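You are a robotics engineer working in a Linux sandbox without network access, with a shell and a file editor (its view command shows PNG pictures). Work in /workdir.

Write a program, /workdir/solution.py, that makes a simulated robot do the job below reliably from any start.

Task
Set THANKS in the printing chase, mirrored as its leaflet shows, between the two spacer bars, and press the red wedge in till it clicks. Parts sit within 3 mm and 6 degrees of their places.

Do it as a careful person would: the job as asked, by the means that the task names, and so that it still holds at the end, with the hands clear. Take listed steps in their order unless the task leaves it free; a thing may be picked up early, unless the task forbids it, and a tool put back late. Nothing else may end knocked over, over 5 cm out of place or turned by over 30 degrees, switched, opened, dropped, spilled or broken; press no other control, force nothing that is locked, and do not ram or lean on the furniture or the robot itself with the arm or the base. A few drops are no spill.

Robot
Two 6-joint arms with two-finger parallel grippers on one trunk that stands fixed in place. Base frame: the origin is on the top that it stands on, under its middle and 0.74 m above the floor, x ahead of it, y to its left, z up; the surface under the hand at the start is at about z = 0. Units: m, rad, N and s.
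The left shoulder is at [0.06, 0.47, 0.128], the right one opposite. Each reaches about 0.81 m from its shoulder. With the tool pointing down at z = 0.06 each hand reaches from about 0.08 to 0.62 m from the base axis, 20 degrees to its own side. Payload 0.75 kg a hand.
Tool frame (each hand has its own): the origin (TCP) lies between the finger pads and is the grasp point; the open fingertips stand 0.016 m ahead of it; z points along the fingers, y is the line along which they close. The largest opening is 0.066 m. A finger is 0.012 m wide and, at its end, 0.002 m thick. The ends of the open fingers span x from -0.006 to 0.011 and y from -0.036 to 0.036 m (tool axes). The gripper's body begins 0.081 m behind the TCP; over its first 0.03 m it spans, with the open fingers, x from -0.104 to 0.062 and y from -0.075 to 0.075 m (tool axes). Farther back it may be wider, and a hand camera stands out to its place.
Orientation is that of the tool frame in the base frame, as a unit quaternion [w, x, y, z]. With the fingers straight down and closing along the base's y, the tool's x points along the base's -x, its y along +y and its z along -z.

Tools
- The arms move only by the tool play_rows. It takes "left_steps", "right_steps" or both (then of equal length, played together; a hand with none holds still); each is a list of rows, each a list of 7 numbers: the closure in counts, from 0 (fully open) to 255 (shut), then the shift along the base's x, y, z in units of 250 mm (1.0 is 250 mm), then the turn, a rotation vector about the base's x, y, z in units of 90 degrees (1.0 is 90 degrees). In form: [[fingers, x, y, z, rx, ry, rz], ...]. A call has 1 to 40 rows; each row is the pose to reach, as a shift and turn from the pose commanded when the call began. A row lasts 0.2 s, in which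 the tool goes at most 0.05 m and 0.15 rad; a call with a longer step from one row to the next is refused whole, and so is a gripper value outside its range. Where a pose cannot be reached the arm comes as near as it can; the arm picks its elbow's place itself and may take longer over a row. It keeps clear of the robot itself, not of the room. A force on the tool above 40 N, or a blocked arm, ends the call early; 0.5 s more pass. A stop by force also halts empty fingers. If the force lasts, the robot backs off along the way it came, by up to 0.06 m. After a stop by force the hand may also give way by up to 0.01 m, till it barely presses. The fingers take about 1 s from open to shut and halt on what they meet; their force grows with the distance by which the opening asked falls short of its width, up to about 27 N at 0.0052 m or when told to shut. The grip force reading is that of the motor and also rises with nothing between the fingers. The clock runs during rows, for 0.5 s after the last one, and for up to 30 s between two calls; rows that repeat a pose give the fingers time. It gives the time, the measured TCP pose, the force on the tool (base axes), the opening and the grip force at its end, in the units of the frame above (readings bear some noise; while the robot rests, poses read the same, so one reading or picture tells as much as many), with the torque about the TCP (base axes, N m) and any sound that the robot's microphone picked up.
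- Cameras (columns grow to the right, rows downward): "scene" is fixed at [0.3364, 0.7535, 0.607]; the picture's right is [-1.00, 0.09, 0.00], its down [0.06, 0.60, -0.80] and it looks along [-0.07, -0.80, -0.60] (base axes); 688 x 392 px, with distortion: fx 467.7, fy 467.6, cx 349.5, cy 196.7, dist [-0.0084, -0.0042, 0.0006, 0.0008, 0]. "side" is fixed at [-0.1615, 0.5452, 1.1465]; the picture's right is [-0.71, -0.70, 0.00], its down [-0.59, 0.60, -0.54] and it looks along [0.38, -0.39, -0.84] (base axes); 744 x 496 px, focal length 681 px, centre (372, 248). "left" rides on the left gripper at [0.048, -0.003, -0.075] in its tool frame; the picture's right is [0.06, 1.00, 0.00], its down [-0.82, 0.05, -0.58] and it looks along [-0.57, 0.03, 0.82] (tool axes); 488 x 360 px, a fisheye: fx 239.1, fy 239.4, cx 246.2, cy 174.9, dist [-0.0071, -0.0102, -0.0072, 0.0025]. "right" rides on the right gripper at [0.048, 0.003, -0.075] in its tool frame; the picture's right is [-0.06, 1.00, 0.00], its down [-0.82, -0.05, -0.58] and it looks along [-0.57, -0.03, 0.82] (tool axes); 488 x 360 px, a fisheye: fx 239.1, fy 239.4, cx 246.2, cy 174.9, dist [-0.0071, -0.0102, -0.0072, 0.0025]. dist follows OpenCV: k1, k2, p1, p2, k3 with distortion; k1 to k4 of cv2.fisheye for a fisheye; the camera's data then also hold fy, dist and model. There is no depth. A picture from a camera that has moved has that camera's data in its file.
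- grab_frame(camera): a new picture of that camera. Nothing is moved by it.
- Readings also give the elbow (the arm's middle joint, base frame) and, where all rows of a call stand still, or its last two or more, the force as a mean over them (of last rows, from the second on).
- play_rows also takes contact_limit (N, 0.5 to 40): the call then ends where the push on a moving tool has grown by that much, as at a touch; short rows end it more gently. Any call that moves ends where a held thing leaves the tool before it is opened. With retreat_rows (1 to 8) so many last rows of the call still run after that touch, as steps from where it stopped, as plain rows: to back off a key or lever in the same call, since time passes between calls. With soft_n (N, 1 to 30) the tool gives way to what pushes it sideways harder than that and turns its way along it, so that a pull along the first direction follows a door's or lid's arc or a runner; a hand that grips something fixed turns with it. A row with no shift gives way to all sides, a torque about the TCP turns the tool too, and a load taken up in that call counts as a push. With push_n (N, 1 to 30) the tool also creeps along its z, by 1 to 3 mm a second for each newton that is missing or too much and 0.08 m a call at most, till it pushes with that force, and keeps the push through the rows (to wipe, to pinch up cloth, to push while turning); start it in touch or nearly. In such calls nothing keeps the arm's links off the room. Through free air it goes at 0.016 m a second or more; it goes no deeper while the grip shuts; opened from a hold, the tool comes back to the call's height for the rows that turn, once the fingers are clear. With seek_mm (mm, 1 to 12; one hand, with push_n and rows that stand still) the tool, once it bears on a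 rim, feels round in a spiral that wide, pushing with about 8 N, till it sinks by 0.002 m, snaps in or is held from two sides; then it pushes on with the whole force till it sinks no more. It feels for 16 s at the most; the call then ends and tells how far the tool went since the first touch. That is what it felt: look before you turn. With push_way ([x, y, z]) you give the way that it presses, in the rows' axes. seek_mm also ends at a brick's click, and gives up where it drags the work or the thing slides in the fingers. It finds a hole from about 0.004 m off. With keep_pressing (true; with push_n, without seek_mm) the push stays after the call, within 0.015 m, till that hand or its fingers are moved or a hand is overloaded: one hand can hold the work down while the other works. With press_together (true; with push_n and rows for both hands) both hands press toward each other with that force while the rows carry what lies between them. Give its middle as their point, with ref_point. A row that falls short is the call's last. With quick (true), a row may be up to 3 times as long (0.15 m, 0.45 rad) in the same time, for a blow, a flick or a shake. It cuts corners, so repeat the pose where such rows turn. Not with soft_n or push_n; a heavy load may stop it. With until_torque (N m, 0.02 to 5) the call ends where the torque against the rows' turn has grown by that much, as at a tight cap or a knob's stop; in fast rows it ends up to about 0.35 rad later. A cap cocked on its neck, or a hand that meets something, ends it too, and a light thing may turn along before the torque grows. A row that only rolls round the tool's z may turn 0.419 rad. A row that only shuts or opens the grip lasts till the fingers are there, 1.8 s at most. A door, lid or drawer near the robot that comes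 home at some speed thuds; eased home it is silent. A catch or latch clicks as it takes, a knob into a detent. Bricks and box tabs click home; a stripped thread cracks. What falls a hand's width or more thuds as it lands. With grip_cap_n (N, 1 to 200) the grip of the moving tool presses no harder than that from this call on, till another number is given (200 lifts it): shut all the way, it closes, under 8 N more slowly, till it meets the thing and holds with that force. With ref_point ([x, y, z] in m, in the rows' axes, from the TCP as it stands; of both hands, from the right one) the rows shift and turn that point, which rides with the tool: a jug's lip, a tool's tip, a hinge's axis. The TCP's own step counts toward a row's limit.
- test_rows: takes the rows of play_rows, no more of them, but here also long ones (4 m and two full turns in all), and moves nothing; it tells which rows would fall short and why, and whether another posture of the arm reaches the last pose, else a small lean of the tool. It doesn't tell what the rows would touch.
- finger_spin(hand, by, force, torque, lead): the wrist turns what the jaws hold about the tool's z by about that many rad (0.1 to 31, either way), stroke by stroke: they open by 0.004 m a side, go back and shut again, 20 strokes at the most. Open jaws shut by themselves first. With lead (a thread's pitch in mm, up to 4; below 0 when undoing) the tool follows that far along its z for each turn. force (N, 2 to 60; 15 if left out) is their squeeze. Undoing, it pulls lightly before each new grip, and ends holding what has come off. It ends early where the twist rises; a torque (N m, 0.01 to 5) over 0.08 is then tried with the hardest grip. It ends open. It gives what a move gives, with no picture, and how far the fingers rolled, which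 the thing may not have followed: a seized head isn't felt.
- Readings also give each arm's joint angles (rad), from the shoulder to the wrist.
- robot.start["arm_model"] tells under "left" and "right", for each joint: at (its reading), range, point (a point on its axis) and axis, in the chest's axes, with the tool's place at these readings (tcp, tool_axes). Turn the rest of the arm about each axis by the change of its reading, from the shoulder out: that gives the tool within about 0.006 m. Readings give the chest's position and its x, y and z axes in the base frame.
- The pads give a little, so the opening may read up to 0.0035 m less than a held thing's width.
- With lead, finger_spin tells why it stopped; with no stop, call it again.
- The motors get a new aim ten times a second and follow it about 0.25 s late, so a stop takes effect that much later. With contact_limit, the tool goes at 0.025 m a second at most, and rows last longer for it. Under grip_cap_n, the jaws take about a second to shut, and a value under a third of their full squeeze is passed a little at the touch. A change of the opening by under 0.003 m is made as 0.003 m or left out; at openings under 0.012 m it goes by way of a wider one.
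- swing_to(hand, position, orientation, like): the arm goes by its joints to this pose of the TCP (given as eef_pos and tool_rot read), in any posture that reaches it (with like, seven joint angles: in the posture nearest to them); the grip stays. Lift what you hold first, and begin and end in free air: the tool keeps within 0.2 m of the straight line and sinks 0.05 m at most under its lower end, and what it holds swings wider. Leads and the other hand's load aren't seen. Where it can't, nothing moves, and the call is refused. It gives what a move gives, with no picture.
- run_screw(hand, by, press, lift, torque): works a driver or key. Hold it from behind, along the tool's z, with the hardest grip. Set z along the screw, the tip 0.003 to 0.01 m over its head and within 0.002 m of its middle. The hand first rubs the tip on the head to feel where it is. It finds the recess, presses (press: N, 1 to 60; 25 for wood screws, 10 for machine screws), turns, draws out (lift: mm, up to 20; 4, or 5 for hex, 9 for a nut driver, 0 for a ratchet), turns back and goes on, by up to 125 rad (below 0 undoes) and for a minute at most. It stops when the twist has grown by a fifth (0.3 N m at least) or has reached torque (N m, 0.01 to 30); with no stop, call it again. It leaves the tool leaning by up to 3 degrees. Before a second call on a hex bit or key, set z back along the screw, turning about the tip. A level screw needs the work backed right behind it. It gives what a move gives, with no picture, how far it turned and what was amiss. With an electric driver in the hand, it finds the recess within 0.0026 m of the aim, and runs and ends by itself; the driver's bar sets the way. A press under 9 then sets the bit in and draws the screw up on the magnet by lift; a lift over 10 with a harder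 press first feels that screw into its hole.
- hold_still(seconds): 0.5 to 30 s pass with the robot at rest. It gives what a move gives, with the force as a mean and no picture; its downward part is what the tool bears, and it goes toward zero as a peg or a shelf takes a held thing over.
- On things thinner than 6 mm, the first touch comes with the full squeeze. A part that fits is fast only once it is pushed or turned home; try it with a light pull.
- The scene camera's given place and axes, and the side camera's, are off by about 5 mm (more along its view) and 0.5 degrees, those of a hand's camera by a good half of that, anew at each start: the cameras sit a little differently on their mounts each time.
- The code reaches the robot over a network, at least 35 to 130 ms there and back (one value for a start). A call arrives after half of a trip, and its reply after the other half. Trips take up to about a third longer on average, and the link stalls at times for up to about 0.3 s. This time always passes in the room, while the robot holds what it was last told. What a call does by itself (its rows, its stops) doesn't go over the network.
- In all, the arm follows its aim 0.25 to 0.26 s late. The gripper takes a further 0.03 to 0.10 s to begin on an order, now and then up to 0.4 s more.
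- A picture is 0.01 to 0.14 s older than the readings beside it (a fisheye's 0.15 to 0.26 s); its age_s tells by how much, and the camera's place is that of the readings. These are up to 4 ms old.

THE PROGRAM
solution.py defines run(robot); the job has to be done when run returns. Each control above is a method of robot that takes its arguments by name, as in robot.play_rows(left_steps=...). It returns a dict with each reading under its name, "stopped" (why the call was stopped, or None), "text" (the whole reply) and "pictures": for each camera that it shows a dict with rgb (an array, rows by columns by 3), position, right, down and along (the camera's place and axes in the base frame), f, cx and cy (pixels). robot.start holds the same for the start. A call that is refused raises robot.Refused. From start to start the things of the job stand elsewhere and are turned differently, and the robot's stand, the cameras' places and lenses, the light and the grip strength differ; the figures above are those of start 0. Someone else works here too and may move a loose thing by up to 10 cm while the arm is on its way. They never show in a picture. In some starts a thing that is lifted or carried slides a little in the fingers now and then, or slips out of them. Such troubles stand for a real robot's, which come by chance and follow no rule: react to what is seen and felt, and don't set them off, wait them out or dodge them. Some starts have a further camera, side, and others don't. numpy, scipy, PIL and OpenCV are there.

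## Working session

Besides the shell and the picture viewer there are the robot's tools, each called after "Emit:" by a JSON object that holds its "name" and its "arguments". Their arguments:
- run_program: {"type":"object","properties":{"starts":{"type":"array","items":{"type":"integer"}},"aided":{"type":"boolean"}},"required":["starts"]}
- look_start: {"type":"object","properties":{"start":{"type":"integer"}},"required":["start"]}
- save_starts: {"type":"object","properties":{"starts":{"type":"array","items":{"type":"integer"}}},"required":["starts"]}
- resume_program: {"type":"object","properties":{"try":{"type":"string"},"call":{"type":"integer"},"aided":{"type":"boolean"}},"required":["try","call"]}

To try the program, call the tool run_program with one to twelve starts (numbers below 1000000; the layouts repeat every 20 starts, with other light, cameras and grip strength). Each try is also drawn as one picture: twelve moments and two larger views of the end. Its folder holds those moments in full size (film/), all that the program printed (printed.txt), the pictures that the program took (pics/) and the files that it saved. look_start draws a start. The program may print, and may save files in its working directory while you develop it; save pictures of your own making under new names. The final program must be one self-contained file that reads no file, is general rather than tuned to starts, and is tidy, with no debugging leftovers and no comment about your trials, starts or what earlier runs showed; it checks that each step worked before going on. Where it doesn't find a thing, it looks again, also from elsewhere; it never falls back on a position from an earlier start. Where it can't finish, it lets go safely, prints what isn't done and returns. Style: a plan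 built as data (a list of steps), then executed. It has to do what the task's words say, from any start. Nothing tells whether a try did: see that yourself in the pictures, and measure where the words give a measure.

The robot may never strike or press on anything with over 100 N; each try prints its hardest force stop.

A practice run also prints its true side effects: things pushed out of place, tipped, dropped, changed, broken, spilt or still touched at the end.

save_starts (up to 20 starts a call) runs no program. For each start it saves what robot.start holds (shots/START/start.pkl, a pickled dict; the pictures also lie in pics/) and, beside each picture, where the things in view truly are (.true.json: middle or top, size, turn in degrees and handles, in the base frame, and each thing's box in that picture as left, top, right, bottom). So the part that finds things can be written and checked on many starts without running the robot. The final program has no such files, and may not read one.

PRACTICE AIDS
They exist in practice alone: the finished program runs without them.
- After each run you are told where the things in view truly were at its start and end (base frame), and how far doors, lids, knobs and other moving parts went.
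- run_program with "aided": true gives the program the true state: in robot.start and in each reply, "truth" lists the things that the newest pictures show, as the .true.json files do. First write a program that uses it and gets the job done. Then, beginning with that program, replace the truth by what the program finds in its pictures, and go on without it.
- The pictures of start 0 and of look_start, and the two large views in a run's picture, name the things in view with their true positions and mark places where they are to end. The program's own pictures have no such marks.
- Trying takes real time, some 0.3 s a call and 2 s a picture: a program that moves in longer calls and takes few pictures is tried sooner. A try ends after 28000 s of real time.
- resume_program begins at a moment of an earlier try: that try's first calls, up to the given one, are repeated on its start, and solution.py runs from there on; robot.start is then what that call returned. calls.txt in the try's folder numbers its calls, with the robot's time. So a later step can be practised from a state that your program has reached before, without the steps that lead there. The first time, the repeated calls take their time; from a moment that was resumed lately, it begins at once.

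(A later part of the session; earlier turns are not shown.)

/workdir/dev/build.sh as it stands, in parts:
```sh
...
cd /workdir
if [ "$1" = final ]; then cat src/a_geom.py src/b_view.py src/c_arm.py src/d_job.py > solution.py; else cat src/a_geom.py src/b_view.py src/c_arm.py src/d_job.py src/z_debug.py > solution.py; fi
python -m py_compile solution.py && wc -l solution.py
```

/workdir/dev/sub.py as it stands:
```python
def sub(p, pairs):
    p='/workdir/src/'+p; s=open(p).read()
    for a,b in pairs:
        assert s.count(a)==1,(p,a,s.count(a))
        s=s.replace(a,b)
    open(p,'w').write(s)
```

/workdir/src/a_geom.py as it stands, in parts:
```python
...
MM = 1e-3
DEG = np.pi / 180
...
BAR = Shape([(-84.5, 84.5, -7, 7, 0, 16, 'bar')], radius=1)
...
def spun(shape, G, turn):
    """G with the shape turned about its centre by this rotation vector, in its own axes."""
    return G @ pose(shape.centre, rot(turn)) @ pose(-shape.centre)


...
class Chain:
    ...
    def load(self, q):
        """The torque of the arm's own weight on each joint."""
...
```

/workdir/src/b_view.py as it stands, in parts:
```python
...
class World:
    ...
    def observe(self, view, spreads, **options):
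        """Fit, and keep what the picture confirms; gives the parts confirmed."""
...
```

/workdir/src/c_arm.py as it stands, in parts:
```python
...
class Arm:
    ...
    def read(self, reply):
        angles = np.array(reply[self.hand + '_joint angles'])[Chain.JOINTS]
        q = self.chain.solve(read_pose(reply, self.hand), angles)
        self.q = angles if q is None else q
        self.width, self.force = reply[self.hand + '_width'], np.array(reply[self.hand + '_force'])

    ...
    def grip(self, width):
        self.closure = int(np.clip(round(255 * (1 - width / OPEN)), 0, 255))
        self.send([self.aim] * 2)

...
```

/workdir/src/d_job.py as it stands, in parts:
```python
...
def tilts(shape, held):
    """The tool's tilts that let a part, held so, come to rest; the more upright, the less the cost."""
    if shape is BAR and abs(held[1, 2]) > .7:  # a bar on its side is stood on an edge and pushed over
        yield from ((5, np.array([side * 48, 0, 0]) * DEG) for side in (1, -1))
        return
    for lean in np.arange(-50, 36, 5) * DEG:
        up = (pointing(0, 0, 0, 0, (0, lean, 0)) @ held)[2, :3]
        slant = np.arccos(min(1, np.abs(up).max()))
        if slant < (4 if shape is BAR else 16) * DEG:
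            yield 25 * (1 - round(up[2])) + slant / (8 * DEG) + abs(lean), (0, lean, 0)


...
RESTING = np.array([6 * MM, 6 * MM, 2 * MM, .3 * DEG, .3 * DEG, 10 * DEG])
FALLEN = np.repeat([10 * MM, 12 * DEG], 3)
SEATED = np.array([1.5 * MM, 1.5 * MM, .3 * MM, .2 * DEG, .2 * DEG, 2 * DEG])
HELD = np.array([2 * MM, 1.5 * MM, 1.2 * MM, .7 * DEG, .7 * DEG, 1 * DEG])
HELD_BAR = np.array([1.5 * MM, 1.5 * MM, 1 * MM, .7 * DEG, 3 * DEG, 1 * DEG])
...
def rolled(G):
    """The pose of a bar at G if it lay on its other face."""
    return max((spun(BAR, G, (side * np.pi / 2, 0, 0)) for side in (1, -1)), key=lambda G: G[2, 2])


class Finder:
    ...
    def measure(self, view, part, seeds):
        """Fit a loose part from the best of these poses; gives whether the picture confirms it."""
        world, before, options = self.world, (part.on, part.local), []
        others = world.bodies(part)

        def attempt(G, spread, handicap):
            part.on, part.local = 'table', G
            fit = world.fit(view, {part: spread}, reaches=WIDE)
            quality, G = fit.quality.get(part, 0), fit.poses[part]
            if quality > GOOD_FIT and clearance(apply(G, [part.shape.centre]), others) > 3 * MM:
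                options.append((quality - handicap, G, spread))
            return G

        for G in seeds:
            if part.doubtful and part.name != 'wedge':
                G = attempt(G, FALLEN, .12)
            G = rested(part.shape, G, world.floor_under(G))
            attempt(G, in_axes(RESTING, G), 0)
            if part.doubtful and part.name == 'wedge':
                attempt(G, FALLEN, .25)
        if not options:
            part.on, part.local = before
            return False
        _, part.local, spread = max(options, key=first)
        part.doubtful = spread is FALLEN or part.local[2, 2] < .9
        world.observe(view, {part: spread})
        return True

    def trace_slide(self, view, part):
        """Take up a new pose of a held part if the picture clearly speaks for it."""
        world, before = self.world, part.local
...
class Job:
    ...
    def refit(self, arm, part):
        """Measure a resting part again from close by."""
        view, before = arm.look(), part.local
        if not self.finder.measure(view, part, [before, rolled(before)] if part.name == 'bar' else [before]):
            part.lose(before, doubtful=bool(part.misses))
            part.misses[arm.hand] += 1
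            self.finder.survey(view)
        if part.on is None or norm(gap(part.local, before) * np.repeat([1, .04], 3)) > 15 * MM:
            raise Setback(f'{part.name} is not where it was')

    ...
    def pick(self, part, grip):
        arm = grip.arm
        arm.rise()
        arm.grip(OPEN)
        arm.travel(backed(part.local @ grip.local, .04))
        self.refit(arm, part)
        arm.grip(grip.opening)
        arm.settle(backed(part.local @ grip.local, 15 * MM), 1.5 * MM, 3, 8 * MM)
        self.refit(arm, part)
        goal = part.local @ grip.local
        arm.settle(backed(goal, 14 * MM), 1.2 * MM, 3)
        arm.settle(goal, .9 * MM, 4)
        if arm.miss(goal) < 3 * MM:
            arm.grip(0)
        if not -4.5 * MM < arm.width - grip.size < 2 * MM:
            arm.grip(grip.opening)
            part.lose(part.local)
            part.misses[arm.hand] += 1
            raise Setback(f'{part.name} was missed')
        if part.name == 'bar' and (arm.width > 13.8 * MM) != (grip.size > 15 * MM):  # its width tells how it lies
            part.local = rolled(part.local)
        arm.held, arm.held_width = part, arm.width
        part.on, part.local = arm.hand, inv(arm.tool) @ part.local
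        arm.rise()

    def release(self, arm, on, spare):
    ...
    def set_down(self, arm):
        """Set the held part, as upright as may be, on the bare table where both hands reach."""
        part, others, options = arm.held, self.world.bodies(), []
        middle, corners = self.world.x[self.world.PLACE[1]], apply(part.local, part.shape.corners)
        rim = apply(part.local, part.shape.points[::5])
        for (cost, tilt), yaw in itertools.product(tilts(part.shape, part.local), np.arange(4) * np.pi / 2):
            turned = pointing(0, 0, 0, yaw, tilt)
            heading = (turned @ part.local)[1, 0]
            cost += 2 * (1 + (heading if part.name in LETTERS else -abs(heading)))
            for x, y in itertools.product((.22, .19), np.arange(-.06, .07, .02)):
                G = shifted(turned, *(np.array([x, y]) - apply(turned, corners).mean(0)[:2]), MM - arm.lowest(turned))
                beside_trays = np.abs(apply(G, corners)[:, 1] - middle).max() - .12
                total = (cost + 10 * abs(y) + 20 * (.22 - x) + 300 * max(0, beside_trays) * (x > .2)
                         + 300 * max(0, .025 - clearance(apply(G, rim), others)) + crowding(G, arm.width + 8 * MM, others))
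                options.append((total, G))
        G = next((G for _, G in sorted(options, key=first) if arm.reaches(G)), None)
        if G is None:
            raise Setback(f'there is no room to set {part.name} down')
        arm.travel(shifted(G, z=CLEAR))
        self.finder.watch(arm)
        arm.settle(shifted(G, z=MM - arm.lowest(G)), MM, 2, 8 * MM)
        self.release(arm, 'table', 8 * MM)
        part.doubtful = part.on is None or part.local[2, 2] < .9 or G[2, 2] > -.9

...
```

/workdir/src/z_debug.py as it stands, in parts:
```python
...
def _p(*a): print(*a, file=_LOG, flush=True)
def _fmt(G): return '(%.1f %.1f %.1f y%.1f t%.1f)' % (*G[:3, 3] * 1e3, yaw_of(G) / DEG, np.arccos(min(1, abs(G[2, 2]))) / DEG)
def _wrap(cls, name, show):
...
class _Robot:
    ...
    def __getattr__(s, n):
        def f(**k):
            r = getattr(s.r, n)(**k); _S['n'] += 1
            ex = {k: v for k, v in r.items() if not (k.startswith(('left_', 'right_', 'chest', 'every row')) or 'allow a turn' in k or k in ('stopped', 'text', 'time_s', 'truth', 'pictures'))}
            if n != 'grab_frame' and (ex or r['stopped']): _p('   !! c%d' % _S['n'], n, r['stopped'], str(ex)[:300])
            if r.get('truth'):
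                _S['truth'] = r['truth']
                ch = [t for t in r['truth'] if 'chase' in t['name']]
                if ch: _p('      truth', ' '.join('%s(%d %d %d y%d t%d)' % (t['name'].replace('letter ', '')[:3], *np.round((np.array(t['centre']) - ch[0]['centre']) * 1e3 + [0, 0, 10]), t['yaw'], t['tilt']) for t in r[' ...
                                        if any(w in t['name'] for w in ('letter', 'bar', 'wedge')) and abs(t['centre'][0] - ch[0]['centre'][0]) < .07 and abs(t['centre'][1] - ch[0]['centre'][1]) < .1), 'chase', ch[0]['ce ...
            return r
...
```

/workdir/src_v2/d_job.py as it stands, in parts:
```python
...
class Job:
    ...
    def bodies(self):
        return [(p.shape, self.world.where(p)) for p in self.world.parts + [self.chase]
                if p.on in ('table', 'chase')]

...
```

```bash
cd /workdir; grep -v -e test_rows -e '   truth' runs/021_start5/dbg.txt | cut -c1-200 | sed -n '/c371/,$p' | head -60; ls runs/021_start5 | head -30
```

```text
   c371 still 167 {} w 22.8 (221.9 -31.1 22.0 y0.7 t47.7) [-1.5 -1.3  1.5]
   c372 mv r 4 (222.1 -44.9 23.5 y0.9 t47.9) err [0.1  0.97 1.54] [0.22 0.01 0.14] F [ 2.6  5.9 -3.4] w 22.8 
   c373 mv r 4 (222.4 -62.4 42.6 y1.1 t48.1) err [0.19 1.05 2.3 ] [ 0.16 -0.54  0.24] F [ 2.8  5.7 -4.5] w 22.8 
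   c374 mv r 3 (220.7 -63.8 58.7 y1.4 t48.1) err [-1.71 -1.44 -1.92] [0.02 0.13 0.28] F [ 0.   0.7 -4.3] w 22.8 
   c375 still 0 {} w 66.0 (221.3 -63.8 60.0 y1.3 t47.9) [ 0.1  0.8 -5.6]
> locate bar
   c376 mv r 19 (220.4 -54.7 74.2 y66.8 t48.3) err [-0.63 -0.29 -2.3 ] [-0.66  0.69 -0.3 ] F [-5.3 -4.7  0.4] w 66.0 
   c377 mv r 19 (223.0 -46.6 93.1 y156.1 t39.1) err [ 2.29 -1.49  0.1 ] [-0.21  0.46 -0.09] F [-3.9 -5.6  1.3] w 66.0 
   c378 mv r 17 (222.5 -36.3 110.5 y-144.2 t21.3) err [1.03 0.21 0.95] [-0.55  0.2   0.08] F [-3.9 -6.6  0. ] w 66.0 
   c379 mv r 17 (219.3 -26.2 126.5 y-89.8 t0.4) err [-0.74  0.21  0.46] [-0.21  0.35  0.24] F [-3.  -7.3 -2.3] w 66.0 
   c380 still 0 {} w 66.0 (219.3 -26.0 126.6 y-89.6 t0.4) [-3.  -7.4 -1.8]
   c381 v4 bar 0.72/225 (191.1 -15.4 -0.2 y1.0 t0.2)
   c381 v4 bar 0.96/147 (190.1 -12.5 0.2 y0.2 t13.3)
   c381 v4 bar 0.72/225 (190.8 -15.7 0.3 y1.0 t0.2)
   c381 v4 bar 0.68/225 (190.9 -8.0 5.7 y1.1 t82.8)
   c381 v4 bar 0.69/225 (190.9 -6.7 6.6 y1.0 t89.9)
   c381 v4 bar 0.98/146 (189.9 -14.1 1.9 y0.1 t9.1)
   c381 v4 bar 0.72/225 (190.8 -15.7 0.2 y1.0 t0.2)
   c381 v4 bar 0.99/146 (189.8 -13.4 2.1 y-0.2 t12.3)
   c381 v4 bar 0.72/225 (190.8 -15.7 0.2 y1.0 t0.2)
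   c381 v4 bar 1.00/146 (189.7 -13.5 2.5 y-0.5 t13.3)
   c381 v4 bar 0.72/225 (190.8 -15.7 0.2 y1.0 t0.2)
   c381 v4 bar 0.97/224 (190.0 -13.2 1.3 y0.1 t11.8)
   c381 v4 bar 0.72/225 (190.8 -15.7 0.1 y1.0 t0.2)
   c381 v4 bar 0.80/146 (189.3 -11.6 2.3 y-0.4 t19.1)
   c382 mv r 21 (249.7 -334.2 189.7 y-89.3 t0.6) err [-0.33  2.2   3.74] [ 0.5  -0.34  0.7 ] F [3.5 4.6 1.2] w 66.0 
> pick ('bar', '(189.3 -11.6 2.3 y-0.4 t19.1)', 'right', '(32.4 0.0 25.5 y0.0 t0.0)', 0.026, 5.8)
   c384 still 0 {} w 66.0 (249.6 -334.3 189.5 y-89.3 t0.6) [3.3 3.5 1.6]
   c385 mv r 25 (216.5 -35.8 63.4 y-0.7 t18.4) err [ 0.32 -3.27 -3.58] [-0.76 -0.02 -0.38] F [-2.9 -5.7  1.4] w 66.0 
   c386 v5 bar 0.91/200 (192.5 -8.9 -2.0 y1.0 t17.3)
   c386 v5 bar 0.97/225 (192.1 -14.5 0.3 y0.5 t0.4)
   c386 v5 bar 0.91/213 (186.5 -19.6 1.5 y0.7 t87.8)
   c386 v5 bar 0.95/220 (192.8 -20.1 5.7 y1.0 t89.7)
   c386 v5 bar 0.97/225 (192.1 -14.6 -0.1 y0.5 t0.8)
   c387 still 155 {} w 26.0 (215.3 -34.7 63.4 y-0.7 t18.5) [-2.8 -5.5  0.4]
   c388 mv r 9 (224.6 -13.6 41.3 y0.4 t0.9) err [0.52 0.99 0.49] [ 0.05 -0.06 -0.02] F [-2.5 -8.4  0.2] w 26.0 
   c389 v6 bar 0.59/146 (192.6 -13.4 1.6 y1.0 t0.4)
   c389 v6 bar 0.96/148 (192.7 -21.5 6.7 y1.0 t90.0)
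   c389 v6 bar 0.96/148 (192.8 -21.4 5.9 y1.0 t90.0)
!! SETBACK bar is not where it was
>> step 11 set the near bar call 389
> locate bar
> locate bar
   c391 mv r 9 (224.3 -12.4 104.3 y0.9 t1.2) err [-2.23  0.02 -1.6 ] [-0.06 -0.06  0.36] F [ 1.3 -0.8 -3.8] w 26.0 
   c392 mv r 25 (248.7 -332.9 190.3 y-89.7 t0.9) err [-1.34  3.52  4.26] [ 0.35 -0.82  0.26] F [4.8 3.3 2.8] w 26.0 
> pick ('bar', '(192.8 -21.4 5.9 y1.0 t90.0)', 'right', '(-27.0 -15.2 8.0 y-165.0 t90.0)', 0.028, 11.4)
   c395 still 0 {} w 66.0 (249.0 -333.3 190.3 y-89.7 t0.9) [-0.3 -2.3 -0.9]
   c396 mv r 18 (221.0 -175.4 122.1 y-133.6 t8.0) err [ 1.01 -1.89 -3.32] [-0.55  0.66 -0.09] F [-2.5 -5.9 -1.7] w 66.0 
   c397 mv r 18 (177.6 -14.4 60.9 y-179.0 t15.0) err [ 1.2  -0.66  0.45] [ 0.03 -0.41 -0.04] F [-3.8 -8.6 -0.4] w 66.0 
   c398 v7 bar 0.65/225 (189.1 -21.0 2.9 y1.2 t71.1)
   c398 v7 bar 0.98/148 (189.0 -22.9 6.3 y1.1 t90.0)
   c398 v7 bar 0.98/146 (190.7 -13.3 0.1 y1.3 t4.8)
   c398 v7 bar 0.52/146 (189.9 -14.4 -0.1 y1.0 t0.1)
   c398 v7 bar 0.96/148 (189.1 -22.9 5.4 y1.2 t90.0)
   c399 still 147 {} w 28.0 (177.0 -13.5 60.6 y-179.0 t15.3) [-1.8 -5.7 -1. ]
   c400 mv r 4 (165.9 -13.6 37.4 y-178.7 t14.9) err [0.16 1.8  2.41] [0.26 0.11 0.03] F [1.2 1.4 1.9] w 28.0 
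   c401 mv r 1 (165.9 -14.7 35.0 y-178.6 t14.7) err [0.16 0.7  0.02] [-0.09 -0.23  0.14] F [ 3.4  9.5 -2.2] w 28.0 
   c402 v8 bar 0.65/225 (188.7 -21.6 2.8 y1.2 t75.0)
   c402 v8 bar 0.96/148 (188.8 -23.0 6.2 y1.1 t90.0)
   c402 v8 bar 0.92/146 (190.4 -14.0 0.5 y1.2 t3.0)
calls.txt
dbg.txt
film
film.png
log.pkl
pics
printed.txt
solution.py
v000.jpg
v001.jpg
v002.jpg
v003.jpg
v004.jpg
v005.jpg
v006.jpg
v007.jpg
v008.jpg
v009.jpg
v010.jpg
v011.jpg
v012.jpg
v013.jpg
v014.jpg
v015.jpg
v016.jpg
v017.jpg
v018.jpg
v019.jpg
v020.jpg
v021.jpg
```

```bash
cd /workdir; python - <<'E'
import cv2,numpy as np,pickle
L=pickle.load(open('runs/021_start5/log.pkl','rb'))
ims=[cv2.resize(L['views'][k]['pic']['rgb'][:,:,::-1],None,fx=1.5,fy=1.5,interpolation=cv2.INTER_CUBIC) for k in (4,5,6,8)]
cv2.imwrite('tmp/a.png',np.vstack([np.hstack(ims[:2]),np.hstack(ims[2:])]))
for k in (4,5,6,8):
    print([ (t['name'],t['centre'],t['yaw'],t['tilt']) for t in L['views'][k]['truth'] if 'bar' in t['name']])
E
grep -v -e test_rows -e '   truth' runs/021_start5/dbg.txt | cut -c1-200 | sed -n '/c402/,$p' | grep -E 'SETBACK|still 255|pick' | head -30
```

```text
[('spacer bar', [0.188, -0.013, 0.007], -179.0, 90), ('spacer bar', [0.377, 0.011, 0.02], 90.0, 0)]
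[('spacer bar', [0.188, -0.013, 0.007], -179.0, 90), ('spacer bar', [0.377, 0.011, 0.02], 90.0, 0)]
[('spacer bar', [0.188, -0.013, 0.007], -179.0, 90), ('spacer bar', [0.377, 0.011, 0.02], 90.0, 0)]
[('spacer bar', [0.188, -0.013, 0.007], -179.0, 90), ('spacer bar', [0.377, 0.011, 0.02], 90.0, 0)]
   c406 still 255 {} w 14.8 (160.8 -15.7 19.4 y-178.7 t14.7) [ 2.6  6.1 -0.3]
> pick ('bar', '(190.4 6.7 1.3 y-12.2 t0.4)', 'right', '(32.4 0.0 25.5 y0.0 t0.0)', 0.026, 0.5)
!! SETBACK bar is not where it was
> pick ('bar', '(194.6 13.5 5.4 y-12.5 t90.0)', 'right', '(32.4 16.5 8.0 y0.0 t90.0)', 0.028, 11.5)
   c471 still 255 {} w 14.8 (224.2 -2.1 21.1 y-12.4 t0.6) [-3.  -7.5  1.3]
> pick ('bar', '(192.4 17.2 11.5 y-1.1 t89.7)', 'left', '(-27.0 15.2 8.0 y165.0 t90.0)', 0.028, 11.4)
!! SETBACK bar is not where it was
> pick ('bar', '(184.9 8.4 14.9 y-0.0 t0.4)', 'left', '(32.4 0.0 25.5 y0.0 t0.0)', 0.026, 0.6)
!! SETBACK bar is not where it was
> pick ('bar', '(191.3 2.2 10.7 y-0.0 t90.0)', 'right', '(-27.0 -15.2 8.0 y-165.0 t90.0)', 0.028, 11.4)
!! SETBACK bar is not where it was
> pick ('bar', '(192.8 8.2 7.5 y0.0 t1.2)', 'left', '(32.4 0.0 25.5 y0.0 t0.0)', 0.026, 5.6)
!! SETBACK bar is not where it was
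> pick ('bar', '(191.1 17.9 10.8 y-0.1 t90.0)', 'right', '(-27.0 15.2 8.0 y165.0 t90.0)', 0.028, 11.4)
!! SETBACK bar is not where it was
```

View /workdir/tmp/a.png

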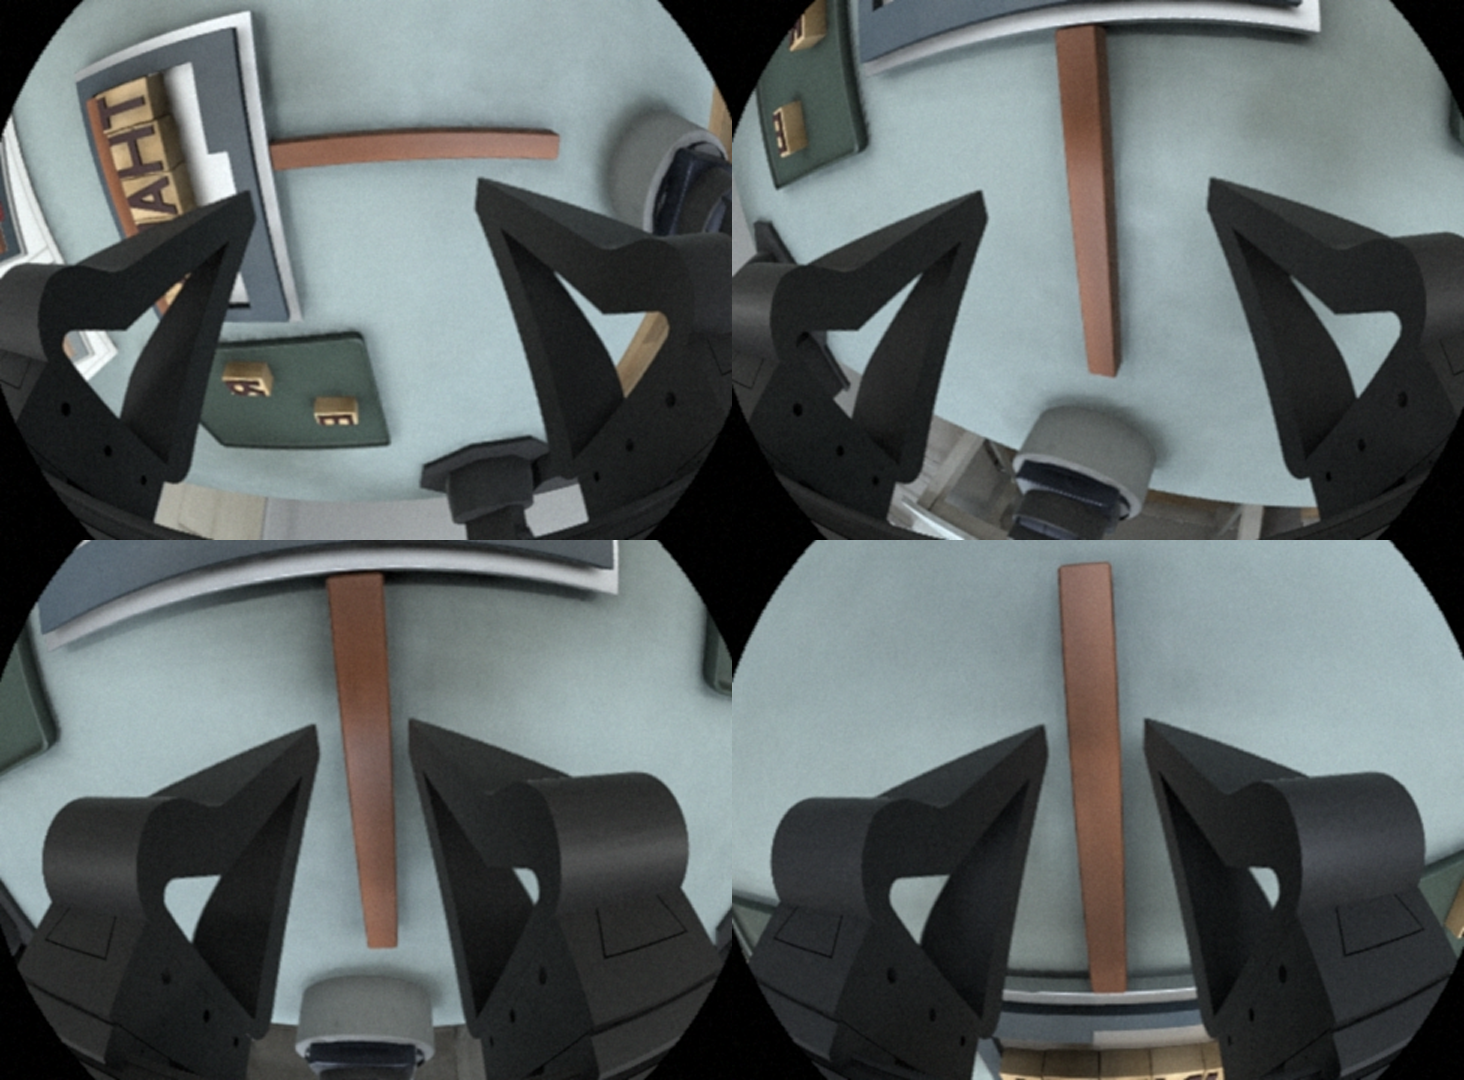

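```bash
cd /workdir; ls runs/021_start5/film; python - <<'E'
import cv2,numpy as np,glob
fs=sorted(glob.glob('runs/021_start5/film/*'))
for f in fs: print(f, cv2.imread(f).shape)
E
```

```text
00_0s.png
01_42s.png
02_87s.png
03_116s.png
04_166s.png
05_231s.png
06_319s.png
07_441s.png
08_608s.png
09_716s.png
10_840s.png
11_950s.png
runs/021_start5/film/00_0s.png (400, 640, 3)
runs/021_start5/film/01_42s.png (400, 640, 3)
runs/021_start5/film/02_87s.png (400, 640, 3)
runs/021_start5/film/03_116s.png (400, 640, 3)
runs/021_start5/film/04_166s.png (400, 640, 3)
runs/021_start5/film/05_231s.png (400, 640, 3)
runs/021_start5/film/06_319s.png (400, 640, 3)
runs/021_start5/film/07_441s.png (400, 640, 3)
runs/021_start5/film/08_608s.png (400, 640, 3)
runs/021_start5/film/09_716s.png (400, 640, 3)
runs/021_start5/film/10_840s.png (400, 640, 3)
runs/021_start5/film/11_950s.png (400, 640, 3)
```

View /workdir/start0/pics/000_side.png

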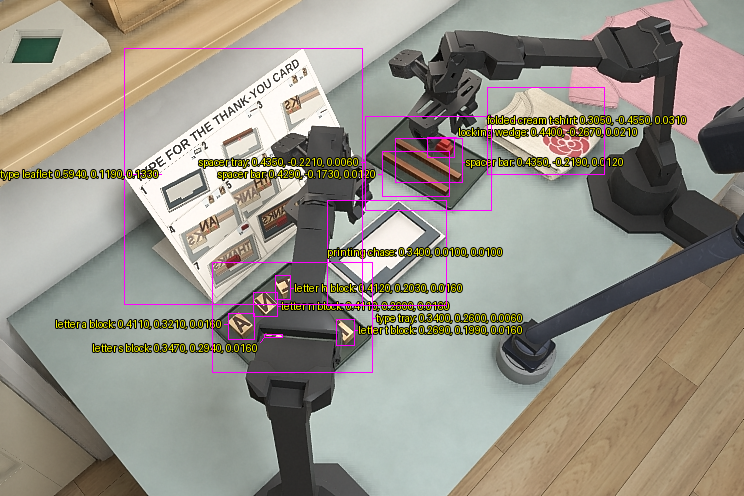

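```bash
cd /workdir; python - <<'E'
exec(open('/workdir/dev/sub.py').read())
sub('d_job.py',[
("np.array([side * 48, 0, 0]) * DEG","np.array([side * 54, 0, 0]) * DEG"),
("FALLEN = np.repeat([10 * MM, 12 * DEG], 3)\n","FALLEN = np.repeat([10 * MM, 12 * DEG], 3)\nFALLEN_BAR = FALLEN * (1, 1, 1, .1, 1, 1)\n"),
('''    """The pose of a bar at G if it lay on its other face."""
    return max((spun(BAR, G, (side * np.pi / 2, 0, 0)) for side in (1, -1)), key=lambda G: G[2, 2])
''','''    """The poses of a bar at G on each of its four faces."""
    return [spun(BAR, G, (k * np.pi / 2, 0, 0)) for k in range(4)]
'''),
('''        others = world.bodies(part)

        def attempt''','''        others, fallen = world.bodies(part), FALLEN_BAR if part.name == 'bar' else FALLEN

        def attempt'''),
("G = attempt(G, FALLEN, .12)","G = attempt(G, fallen, .12)"),
("attempt(G, FALLEN, .25)","attempt(G, fallen, .25)"),
('''        part.doubtful = spread is FALLEN or part.local[2, 2] < .9
        world.observe(view, {part: spread})
''','''        world.observe(view, {part: spread})
        if part.name == 'bar':  # its faces look alike; the grip will tell which is up
            part.local = max(rolled(part.local), key=lambda G: G[2, 2])
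        part.doubtful = spread is fallen or part.local[2, 2] < .9
'''),
("[before, rolled(before)] if part.name == 'bar' else [before]","rolled(before)[:2] if part.name == 'bar' else [before]"),
('''        if part.name == 'bar' and (arm.width > 13.8 * MM) != (grip.size > 15 * MM):  # its width tells how it lies
            part.local = rolled(part.local)
''','''        if part.name == 'bar' and arm.width > 13.8 * MM:
            part.local = rolled(part.local)[1]
'''),
("itertools.product(tilts(part.shape, part.local), np.arange(4) * np.pi / 2)","itertools.product(tilts(part.shape, part.local), np.arange(8) * np.pi / 4)"),
("self.release(arm, 'table', 8 * MM)","self.release(arm, 'table', 5 * MM)"),
])
sub('z_debug.py',[
("if n != 'grab_frame' and (ex or r['stopped'])","if n not in ('grab_frame', 'test_rows') and (ex or r['stopped'])"),
("if ch: _p('      truth', ' '.join(","if ch: _tr('      truth', ' '.join("),
("def _fmt(G)","def _tr(*a):\n    if a != _S.get('tr'): _p(*a)\n    _S['tr'] = a\ndef _fmt(G)"),
])
E
cat dev/resume.py; python dev/resume.py 019_start5 11 2>&1 | tail -3; grep -n '>> step' runs/019_start5/dbg.txt | tail -12
```

```text
# resume.py RUN STEP : build solution.py that goes on from that step; prints the call number
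import sys,pickle,base64,os
L=pickle.load(open(f'/workdir/runs/{sys.argv[1]}/log.pkl','rb')); st=[s for s in L['states'] if s['label']==int(sys.argv[2])][int(sys.argv[3]) if len(sys.argv)>3 else 0]
start={k:v for k,v in L['start'].items() if k not in('truth','text')}
start['pictures']={h:{k:v for k,v in p.items() if k!='rgb'} for h,p in start['pictures'].items()}
os.system('/workdir/dev/build.sh')
open('/workdir/solution.py','a').write('\nimport base64\n_RESUME = pickle.loads(base64.b64decode(%r))\n'%base64.b64encode(pickle.dumps((start,st))))
print('call',st['call'])
1517 solution.py
call 322
207:>> step 5 set_part ('S',) call 94
269:>> step 6 set_part ('K',) call 122
331:>> step 7 set_part ('N',) call 150
383:>> step 8 set_part ('A',) call 173
433:>> step 9 set_part ('H',) call 195
540:>> step 10 set_part ('T',) call 244
706:>> step 11 set_part ('bar',) call 322
737:>> step 11 set_part ('bar',) call 336
772:>> step 11 set_part ('bar',) call 352
809:>> step 11 set_part ('bar',) call 369
846:>> step 11 set_part ('bar',) call 386
881:>> step 11 set_part ('bar',) call 402
```

Emit:
{"name": "resume_program", "arguments": {"try": "019_start5", "call": 322, "aided": true}}

```text
start 5: the program ran to its end; ended at 1143 s after 618 calls; force stops 0; side effects: none; picture: runs/022_start5/film.png
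truly, at the start (base frame, m): letter s block middle [0.326, 0.309, 0.016], turned -86.0 degrees; letter k block middle [0.255, 0.302, 0.016], turned -81.0 degrees; letter n block middle [0.403, 0.257, 0.016], turned -86.0 degrees; letter a block middle [0.396, 0.317, 0.016], turned -82.0 degrees; letter h block middle [0.333, 0.249, 0.016], turned -81.0 degrees; letter t block middle [0.209, 0.073, 0.012], turned 179.0 degrees; spacer bar middle [0.363, -0.19, 0.012], turned 2.0 degrees; spacer bar middle [0.365, -0.236, 0.012], turned 2.0 degrees; locking wedge middle [0.367, -0.284, 0.021], turned 2.0 degrees; printing chase middle [0.34, 0.01, 0.01], turned -90.0 degrees; spacer tray middle [0.365, -0.238, 0.006], turned -88.0 degrees; letter e block middle [0.262, 0.241, 0.016], turned -88.0 degrees; letter r block middle [0.339, 0.188, 0.016], turned -88.0 degrees; type tray middle [0.333, 0.249, 0.006], turned -84.0 degrees; type leaflet middle [0.605, -0.032, 0.133], turned -88.0 degrees; folded cream t-shirt middle [0.305, -0.455, 0.031], turned -89.0 degrees
truly, at the end (base frame, m): letter s block middle [0.35, 0.084, 0.024], turned -90.0 degrees; letter k block middle [0.35, 0.055, 0.024], turned -90.0 degrees; letter n block middle [0.35, 0.024, 0.024], turned -90.0 degrees; letter a block middle [0.35, -0.005, 0.024], turned -90.0 degrees; letter h block middle [0.35, -0.034, 0.024], turned -90.0 degrees; letter t block middle [0.35, -0.062, 0.024], turned -90.0 degrees; spacer bar middle [0.323, 0.011, 0.02], turned 90.0 degrees; spacer bar middle [0.377, 0.011, 0.02], turned 90.0 degrees; locking wedge middle [0.306, 0.01, 0.029], turned 90.0 degrees; letter e block middle [0.262, 0.241, 0.016], turned -88.0 degrees; folded cream t-shirt middle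 [0.305, -0.455, 0.031], turned -89.0 degrees; folded cream t-shirt middle [0.315, -0.451, 0.01], turned -91.0 degrees; type tray middle [0.333, 0.249, 0.006], turned -84.0 degrees; spacer tray middle [0.365, -0.238, 0.006], turned -88.0 degrees; letter r block middle [0.339, 0.188, 0.016], turned -88.0 degrees; printing chase middle [0.34, 0.01, 0.01], turned -90.0 degrees
set the near bar: a move was refused: row 2 steps farther than a row can; nothing moved
set the near bar: bar slipped out of the left hand
set the near bar: a move was refused: row 2 steps farther than a row can; nothing moved
set the near bar: bar slipped out of the left hand
set the near bar: bar did not go in
Done.
```

```bash
cd /workdir; grep -v -e '   truth' -e ' v[0-9]* bar ' runs/022_start5/dbg.txt | cut -c1-190 | sed -n '/set_down/,$p' | head -110
```

```text
> set_down 
   c388 mv r 19 (246.3 -104.4 77.6 y-161.1 t45.2) err [ 1.74 -0.06  1.06] [-0.4  -0.21 -0.16] F [ 6.   4.1 -0.8] w 14.8 HELD bar d [-2 -1  0] tilt 135 est 135
   c389 mv r 21 (156.3 -15.2 64.6 y179.9 t53.9) err [-1.67 -1.29 -3.7 ] [-0.13  0.11 -0.08] F [-1.6 -7.1 -0.1] w 14.8 HELD bar d [-3 -1 -2] tilt 143 est 144
   c390 v2 chase 0.70/73 [342.7    9.53   0.04] | T 0.79/28 (11.0 -73.1 12.0 y-89.7 t0.0) | H 0.74/123 (8.4 -43.5 11.9 y-90.1 t0.1) | A 0.55/108 (6.9 -14.0 11.9 y-90.1 t0.0) | N 0.52/129 (7.
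   c390 v2 chase 0.70/73 [342.7    9.54   0.01] | T 0.79/28 (11.0 -73.0 12.0 y-89.7 t0.0) | H 0.74/123 (8.4 -43.4 11.9 y-90.1 t0.1) | A 0.65/88 (6.9 -14.2 11.9 y-90.4 t0.0) | K 0.68/110 (9.3
   c391 mv r 5 (158.5 -13.7 25.5 y179.5 t53.4) err [ 0.53  0.25 -0.18] [-0.27  0.24 -0.23] F [ 0.2 -1.3  3.2] w 14.8 HELD bar d [-3 -1  0] tilt 143 est 144
> release (-152.3 -2.5 20.0 y1.7 t36.4)
   c392 still 178 {} w 19.8 (158.1 -13.7 25.2 y179.6 t53.2) [ 0.2 -1.3  2. ]
   c393 mv r 5 (157.7 -27.0 28.4 y179.8 t53.6) err [-0.3   2.66  3.21] [ 0.4  -0.17  0.18] F [ 1.8  6.4 -4.1] w 19.8 
   c394 mv r 4 (157.1 -44.1 47.4 y-179.7 t54.4) err [-0.5   3.06  4.18] [ 0.76 -0.29  0.49] F [ 1.1  5.6 -4.5] w 19.8 
   c395 mv r 2 (157.1 -45.2 60.1 y-179.9 t54.3) err [-0.02 -1.1   0.77] [-0.13 -0.03 -0.17] F [-0.9 -0.4 -5.3] w 19.8 
   c396 still 0 {} w 66.0 (158.8 -44.8 61.1 y179.5 t54.5) [ 1.8  0.9 -2.6]
> locate bar
   c397 mv r 7 (159.4 -44.9 99.7 y179.3 t55.0) err [ 0.52 -0.08  0.39] [ 0.51  0.16 -0.14] F [ 1.5  1.  -2.9] w 66.0 
   c398 mv r 23 (218.1 -190.6 142.7 y-126.2 t49.8) err [-1.88  0.02 -0.11] [-0.2  -0.49  0.21] F [-1.7  1.4 -3.8] w 66.0 
   c399 mv r 15 (250.5 -336.8 187.1 y-90.3 t0.2) err [ 0.54 -0.39  1.07] [ 0.13  0.21 -0.26] F [ 3.1 -0.2 -0.7] w 66.0 
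   c400 mv l 21 (220.5 29.5 121.2 y89.7 t1.0) err [ 0.49  3.11 -4.81] [ 0.93  0.33 -0.31] F [-1.8  9.  -2.1] w 65.8 
   c401 still 0 {} w 65.8 (220.5 29.3 121.3 y89.7 t1.0) [-1.8  9.6 -1.5]
   c403 mv l 21 (249.9 335.2 189.9 y90.2 t0.9) err [-0.07 -1.15  3.9 ] [-0.56 -0.67  0.17] F [ 4.3 -4.4  1.5] w 65.8 
> pick ('bar', '(188.0 7.1 -0.1 y3.3 t0.2)', 'left', '(32.4 0.0 25.5 y0.0 t0.0)', 0.026, 0.6)
   c407 still 0 {} w 65.8 (249.8 335.3 189.7 y90.2 t0.8) [ 3.4 -3.8  1.5]
   c408 mv l 25 (221.5 11.6 61.8 y3.7 t0.5) err [ 0.92  2.73 -3.49] [ 0.37 -0.27  0.37] F [-2.6  8.8 -0.6] w 65.8 
   c410 still 155 {} w 25.8 (221.5 11.2 61.8 y3.4 t0.5) [-2.2  5.9 -0.5]
   c411 mv l 3 (220.5 7.1 40.9 y2.9 t0.2) err [-1.05 -2.36  1.19] [ 0.13 -0.27 -0.18] F [-0.4  0.8  1.5] w 25.8 
   c412 mv l 1 (220.0 8.0 40.0 y2.7 t0.4) err [-1.54 -1.47  0.32] [-0.12  0.22 -0.22] F [  3.5 -10.3  -1.2] w 25.8 
   c413 mv l 1 (220.4 8.4 39.9 y2.7 t0.4) err [-1.13 -1.07  0.22] [-0. -0.  0.] F [ 2.9 -9.4 -1.6] w 25.8 
   c415 mv l 1 (220.9 9.5 38.3 y2.7 t0.6) err [-0.77  0.05 -0.38] [ 0.35  0.06 -0.1 ] F [-2.3  3.4  0.6] w 25.8 
   c416 mv l 3 (221.6 8.7 26.3 y2.9 t0.3) err [ 0.01 -0.72  1.63] [ 0.02 -0.11 -0.08] F [ 0.8 -2.1  2.3] w 25.8 
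   c417 mv l 1 (221.7 8.7 25.9 y3.0 t0.3) err [ 0.12 -0.72  1.24] [-0.11 -0.01  0.  ] F [ 0.7 -2.3  2.6] w 25.8 
   c418 still 255 {} w 14.8 (221.9 8.6 25.3 y3.0 t0.3) [ 0.  -2.8  5.3]
   c419 mv l 6 (221.7 10.8 67.8 y3.2 t0.8) err [-0.19  2.2  -3.69] [0.3  0.52 0.29] F [-0.6  0.1 -4.5] w 14.8 HELD bar d [-4  0  0] tilt 90 est 90
   c420 mv l 1 (223.6 10.9 69.7 y3.1 t0.2) err [ 1.68  2.34 -1.73] [ 0.32 -0.16  0.17] F [ 0.4 -0.2 -3.5] w 14.8 HELD bar d [-3  0 -1] tilt 90 est 90
> set_down 
   c473 mv l 23 (224.6 20.7 88.5 y86.7 t23.0) err [ 1.18 -1.46  1.59] [ 0.06 -0.59 -0.42] F [ 4.3 -8.7 -2.2] w 14.8 HELD bar d [-2  1 -1] tilt 107 est 107
   c474 mv l 22 (223.2 32.5 102.7 y160.5 t42.7) err [ 0.06 -0.02 -0.3 ] [ 0.09 -0.09  0.11] F [ 4.2 -5.  -2.7] w 14.8 HELD bar d [-2  3 -1] tilt 127 est 128
   c475 mv l 25 (236.3 32.0 119.4 y-97.6 t58.8) err [ 13.36 -11.64  34.02] [-5.09 -5.91 -0.69] F [  9.6 -12.8  11.2] w 31.0 HELD bar d [ 23 -10  -1] tilt 124 est 86
!! SETBACK a move was refused: row 2 steps farther than a row can; nothing moved
   c475 mv l 24 (236.3 32.0 119.4 y-97.6 t58.8) err [ 13.61 -22.1   50.3 ] [-13.81 -71.93 -60.98] F [  9.6 -12.8  11.2] w 31.0 HELD bar d [ 23 -10  -1] tilt 124 est 86
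>> step 11 set the near bar call 475
> set_down 
   !! c528 play_rows stopped in row 7 (left hand): the held thing left the tool; the commanded pose is now the measured one {'stopped in row 7 (left hand)': 'the held thing left the tool; th
!! SETBACK bar slipped out of the left hand
   c528 mv l 6 (223.3 45.2 129.8 y-88.0 t55.8) err [-13.01  13.13 -29.67] [4.86 5.54 1.02] F [ 0.1 -0.3 -0.5] w 0.0 
>> step 11 set the near bar call 528
> locate bar
   c529 mv l 25 (225.4 46.4 124.5 y163.5 t33.1) err [ 0.57  1.42 -3.39] [0.88 0.39 0.26] F [-2.7  6.2 -0.3] w 0.0 
   c530 mv l 23 (225.9 45.0 125.7 y90.1 t0.7) err [-0.34  0.11 -0.29] [0.46 0.51 0.12] F [-2.   6.8 -1.2] w 0.0 
   c531 still 0 {} w 65.6 (225.9 44.9 125.8 y90.1 t0.7) [-0.6  1.  -1.5]
> locate bar
> pick ('bar', '(176.1 75.9 8.9 y-65.0 t0.2)', 'left', '(-32.4 0.0 25.5 y180.0 t0.0)', 0.026, 0.0)
   c534 still 0 {} w 65.6 (226.1 44.6 124.9 y90.1 t0.7) [-1.   1.2 -0.1]
   c535 mv l 12 (163.9 102.7 78.8 y114.7 t0.6) err [ 1.26 -2.68  4.42] [-0.49 -0.29 -0.21] F [ 3.5 -6.4 -0.6] w 65.6 
   c537 still 155 {} w 25.6 (163.6 102.9 79.5 y114.8 t0.6) [ 2.4 -5.8 -1.1]
   c538 mv l 6 (161.1 98.5 39.1 y114.6 t0.2) err [-0.25 -0.77  0.19] [ 0.42  0.1  -0.17] F [ 1.9 -0.5  3.7] w 25.6 
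   c540 mv l 1 (161.1 98.9 37.8 y114.6 t0.2) err [-0.7  -0.24 -0.31] [ 0.11 -0.04 -0.03] F [ 0.7 -2.   3.4] w 25.6 
   c541 mv l 3 (161.1 99.0 23.7 y114.7 t0.2) err [-0.79 -0.05 -0.44] [-0.14 -0.07  0.06] F [-0.3 -2.1  2.8] w 25.6 
   c542 still 255 {} w 14.9 (161.2 99.6 22.8 y114.7 t0.2) [ 0.6 -3.7  5.8]
   c543 mv l 6 (161.2 102.2 66.7 y114.5 t0.0) err [-0.    2.62 -2.73] [ 0.24 -0.08 -0.18] F [-0.7  0.6 -4.4] w 14.9 HELD bar d [-3  1  0] tilt 90 est 90
> set_down 
   c596 mv l 17 (219.9 75.8 72.5 y135.4 t45.0) err [-0.09 -1.64 -0.3 ] [ 0.19 -0.44 -0.3 ] F [ 0.9 -1.7  2.7] w 14.8 HELD bar d [-2  3  0] tilt 134 est 46
   c597 mv l 24 (157.4 54.1 68.6 y-179.3 t54.3) err [0.57 1.39 0.96] [-0.3   0.23  0.68] F [ 1.6  0.3 -4.2] w 14.8 HELD bar d [-2  6 -3] tilt 144 est 36
   c598 v9 chase 0.58/64 [343.31   9.61   0.03] | T 0.63/19 (10.0 -73.0 11.9 y-89.6 t0.0) | H 0.40/95 (8.2 -39.9 11.7 y-88.7 t0.0) | A 0.15/33 (7.0 -16.4 12.2 y-90.3 t0.0) | N 0.53/64 (8.4 1
   c598 v9 chase 0.56/63 [343.61   9.49   0.08] | T 0.70/20 (10.4 -72.1 11.9 y-89.4 t0.0) | H 0.40/98 (8.4 -40.6 11.8 y-88.6 t0.0) | N 0.57/60 (7.6 17.4 11.9 y-90.1 t0.0) | K 0.74/134 (8.5 3
   c598 v9 chase 0.65/60 [343.15   9.74   0.02] | T 1.00/8 (10.2 -73.0 11.9 y-89.6 t0.0) | N 0.54/56 (8.8 19.0 11.9 y-90.4 t0.0) | K 0.74/135 (8.2 40.9 12.0 y-91.2 t0.0) | S 0.55/73 (8.1 76.
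   c598 v9 chase 0.69/62 [342.82   9.56   0.11] | K 0.75/137 (8.3 43.2 12.0 y-91.4 t0.0) | S 0.53/76 (8.4 78.2 11.9 y-90.6 t0.0) | bar 0.73/52 (39.5 1.0 12.0 y91.1 t0.1) | bar 0.87/126 (-33.
   c598 v9 chase 0.80/60 [342.7    9.2    0.13] | K 0.74/142 (8.4 45.7 11.9 y-91.3 t0.0) | bar 0.80/41 (39.5 1.0 12.0 y90.6 t0.0) | bar 0.87/126 (-33.6 8.1 15.9 y179.6 t89.9) =(-152.2 41.8 5
   c599 mv l 6 (156.4 52.4 20.3 y-179.7 t53.4) err [-0.43 -0.35 -0.83] [0.63 0.11 0.29] F [-0.7  2.3  2.9] w 14.8 HELD bar d [-1  2  0] tilt 143 est 37
> release (-152.6 35.8 4.3 y0.9 t36.7)
   c600 still 178 {} w 19.8 (156.9 51.0 21.3 y180.0 t54.0) [-0.4  2.5  3. ]
   c601 mv l 5 (156.7 64.6 24.1 y179.4 t54.8) err [-0.11 -2.58  2.76] [-0.75 -0.44 -0.56] F [ 0.9 -6.4 -4.1] w 19.8 
   c602 mv l 4 (156.8 82.3 42.5 y178.8 t55.8) err [ 0.04 -2.71  3.99] [-1.03 -0.4  -0.68] F [ 0.9 -5.6 -4.1] w 19.8 
   c603 mv l 3 (156.3 83.8 57.5 y178.8 t55.8) err [-0.47  1.51 -1.55] [0.02 0.   0.04] F [-0.8  0.5 -5.2] w 19.8 
   c604 still 0 {} w 65.8 (156.0 84.1 57.8 y178.6 t55.6) [-1.5  0.  -4.2]
> locate bar
   c605 mv l 25 (220.5 61.8 89.3 y121.0 t53.3) err [ 0.5   1.65 -2.62] [0.49 0.13 0.15] F [-3.9  5.9 -0.2] w 65.8 
   c606 mv l 20 (220.8 36.0 126.9 y89.9 t0.3) err [ 0.78 -0.26  0.93] [ 0.19  0.27 -0.12] F [ 1.6 -0.7 -3.1] w 65.8 
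   c607 still 0 {} w 65.8 (220.8 35.8 127.2 y89.9 t0.3) [ 0.8 -0.8 -2.2]
   c608 v10 
   c609 mv l 20 (250.8 334.5 190.4 y89.9 t1.2) err [ 0.76 -1.87  4.38] [-0.76 -0.96 -0.1 ] F [ 3.6 -3.7  2. ] w 65.8 
> pick ('bar', '(190.0 32.5 -1.5 y0.4 t0.1)', 'left', '(32.4 0.0 25.5 y0.0 t0.0)', 0.026, 0.6)
   c613 still 0 {} w 65.8 (250.7 334.7 190.3 y89.9 t1.2) [ 2.5 -5.1  1.2]
   c614 mv l 25 (223.6 34.9 60.8 y0.5 t0.7) err [ 1.11  2.13 -3.2 ] [ 0.77 -0.17  0.13] F [-3.4  9.1 -0.4] w 65.8 
   c616 still 155 {} w 25.7 (223.5 34.6 61.0 y0.5 t0.6) [-2.1  5.6 -0.3]
   c617 mv l 3 (223.1 31.3 41.5 y0.1 t0.1) err [-0.69 -2.85  2.33] [ 0.13 -0.31 -0.05] F [ 0.1 -1.4  2.9] w 25.7 
   c618 mv l 1 (222.0 31.7 40.3 y0.0 t0.3) err [-1.77 -2.46  1.16] [-0.12  0.34 -0.1 ] F [ 2.9 -9.4 -1.2] w 25.7 
   c619 mv l 1 (224.0 32.9 40.0 y0.0 t0.3) err [ 0.24 -1.26  0.86] [-0.   -0.01  0.  ] F [ 3.6 -9.1 -1.2] w 25.7 
   c621 mv l 1 (223.7 34.0 37.8 y0.0 t0.2) err [-0.02 -0.05 -0.42] [-0.1  -0.08 -0.01] F [ 0.3 -2.   2.2] w 25.7 
   c622 mv l 3 (223.6 34.3 24.8 y-0.0 t0.2) err [-0.11  0.23  0.55] [-0.1  -0.02 -0.06] F [-0.1 -1.5  2.3] w 25.7 
   c623 still 255 {} w 14.9 (223.7 34.2 24.4 y-0.0 t0.2) [ 0.3 -1.7  5. ]
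   c624 mv l 6 (223.1 36.8 67.1 y-0.2 t0.6) err [-0.59  2.64 -3.8 ] [ 0.51  0.16 -0.16] F [-0.8  0.9 -4.7] w 14.9 HELD bar d [-3  1  0] tilt 89 est 91
   c625 mv l 1 (224.3 35.7 70.3 y-0.1 t0.2) err [ 0.62  1.54 -0.57] [ 0.17 -0.06 -0.06] F [-0.8  0.6 -4.3] w 14.9 HELD bar d [-3  1  0] tilt 90 est 90
> set_down 
   c677 mv l 24 (220.6 33.1 103.1 y80.8 t48.1) err [ 0.64 -1.83  2.14] [ 0.09 -0.79 -0.44] F [ 3.9 -6.3 -2.2] w 14.8 HELD bar d [-1  2 -1] tilt 75 est 105
   c678 mv l 14 (189.1 33.5 85.4 y143.5 t61.4) err [ 1.83 -0.1   0.66] [-0.09  0.04  0.2 ] F [ 4.5 -4.9 -3.6] w 14.8 HELD bar d [-2  3 -1] tilt 45 est 135
   c679 mv l 13 (157.3 34.4 67.8 y-179.8 t53.9) err [-0.33  0.27 -0.47] [ 0.11 -0.12  0.23] F [ 2.2 -1.2 -4.6] w 14.8 HELD bar d [-3  3 -1] tilt 37 est 144
   c680 v13 chase 0.78/60 [342.82   9.24   0.15] | T 0.79/71 (10.8 -73.2 12.0 y-89.4 t0.0) | H 0.66/86 (8.1 -43.8 12.0 y-90.3 t0.0) | A 0.27/22 (7.0 -14.3 12.0 y-90.5 t0.0) | N 0.79/140 (7.6
   c680 v13 chase 0.78/60 [342.78   9.26   0.14] | T 0.79/71 (10.8 -73.2 12.0 y-89.4 t0.0) | H 0.66/86 (8.1 -43.8 12.0 y-90.3 t0.0) | N 0.77/144 (7.6 14.9 12.0 y-90.0 t0.0) | K 0.65/110 (7.9
   c681 mv l 6 (158.1 34.1 20.9 y-179.3 t53.0) err [ 0.49 -0.06 -1.42] [0.66 0.39 0.38] F [0.7 0.  2.8] w 14.8 HELD bar d [-1  3  0] tilt 37 est 143
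   c682 mv l 1 (156.5 33.3 21.9 y-179.8 t53.9) err [-1.06 -0.81 -0.41] [0.13 0.21 0.19] F [-0.8 -1.   2.1] w 14.8 HELD bar d [-2  2  0] tilt 36 est 144
> release (-154.2 5.7 18.0 y-179.1 t36.0)
   c683 still 178 {} w 19.8 (156.6 33.8 21.6 y180.0 t53.9) [ 0.7 -1.7  1.9]
   c684 mv l 5 (156.2 49.0 23.3 y180.0 t54.4) err [-0.36 -0.96  1.72] [-0.54 -0.02 -0.01] F [ 1.1 -5.3 -3.6] w 19.8 
   c685 mv l 4 (155.0 68.2 40.8 y179.5 t55.2) err [-1.2  -1.17  2.93] [-0.77 -0.2  -0.52] F [ 1.7 -5.8 -4.2] w 19.8 
   c686 mv l 3 (154.2 69.8 59.6 y179.4 t55.4) err [-0.8   1.61  0.46] [-0.26 -0.06 -0.05] F [-0.9 -0.7 -5.2] w 19.8 
   c687 still 0 {} w 66.0 (155.2 69.8 60.1 y179.8 t55.5) [ 0.5 -0.3 -1.5]
> locate bar
   c688 mv l 25 (220.8 49.8 89.0 y121.5 t54.0) err [ 0.77  1.7  -4.08] [0.45 0.05 0.14] F [-5.3  5.1  0.6] w 66.0 
   c689 mv l 20 (220.5 26.1 128.4 y89.6 t0.1) err [ 0.55 -0.33  2.37] [-0.06  0.   -0.36] F [ 0.3 -0.3 -2.9] w 66.0 
   c690 still 0 {} w 66.0 (220.5 26.0 128.7 y89.6 t0.1) [ 0.9 -1.6 -2.4]
   c692 mv l 21 (249.7 333.6 189.7 y89.9 t0.4) err [-0.33 -2.77  3.72] [-0.19 -0.36 -0.1 ] F [ 3.3 -3.9  2.3] w 66.0 
```

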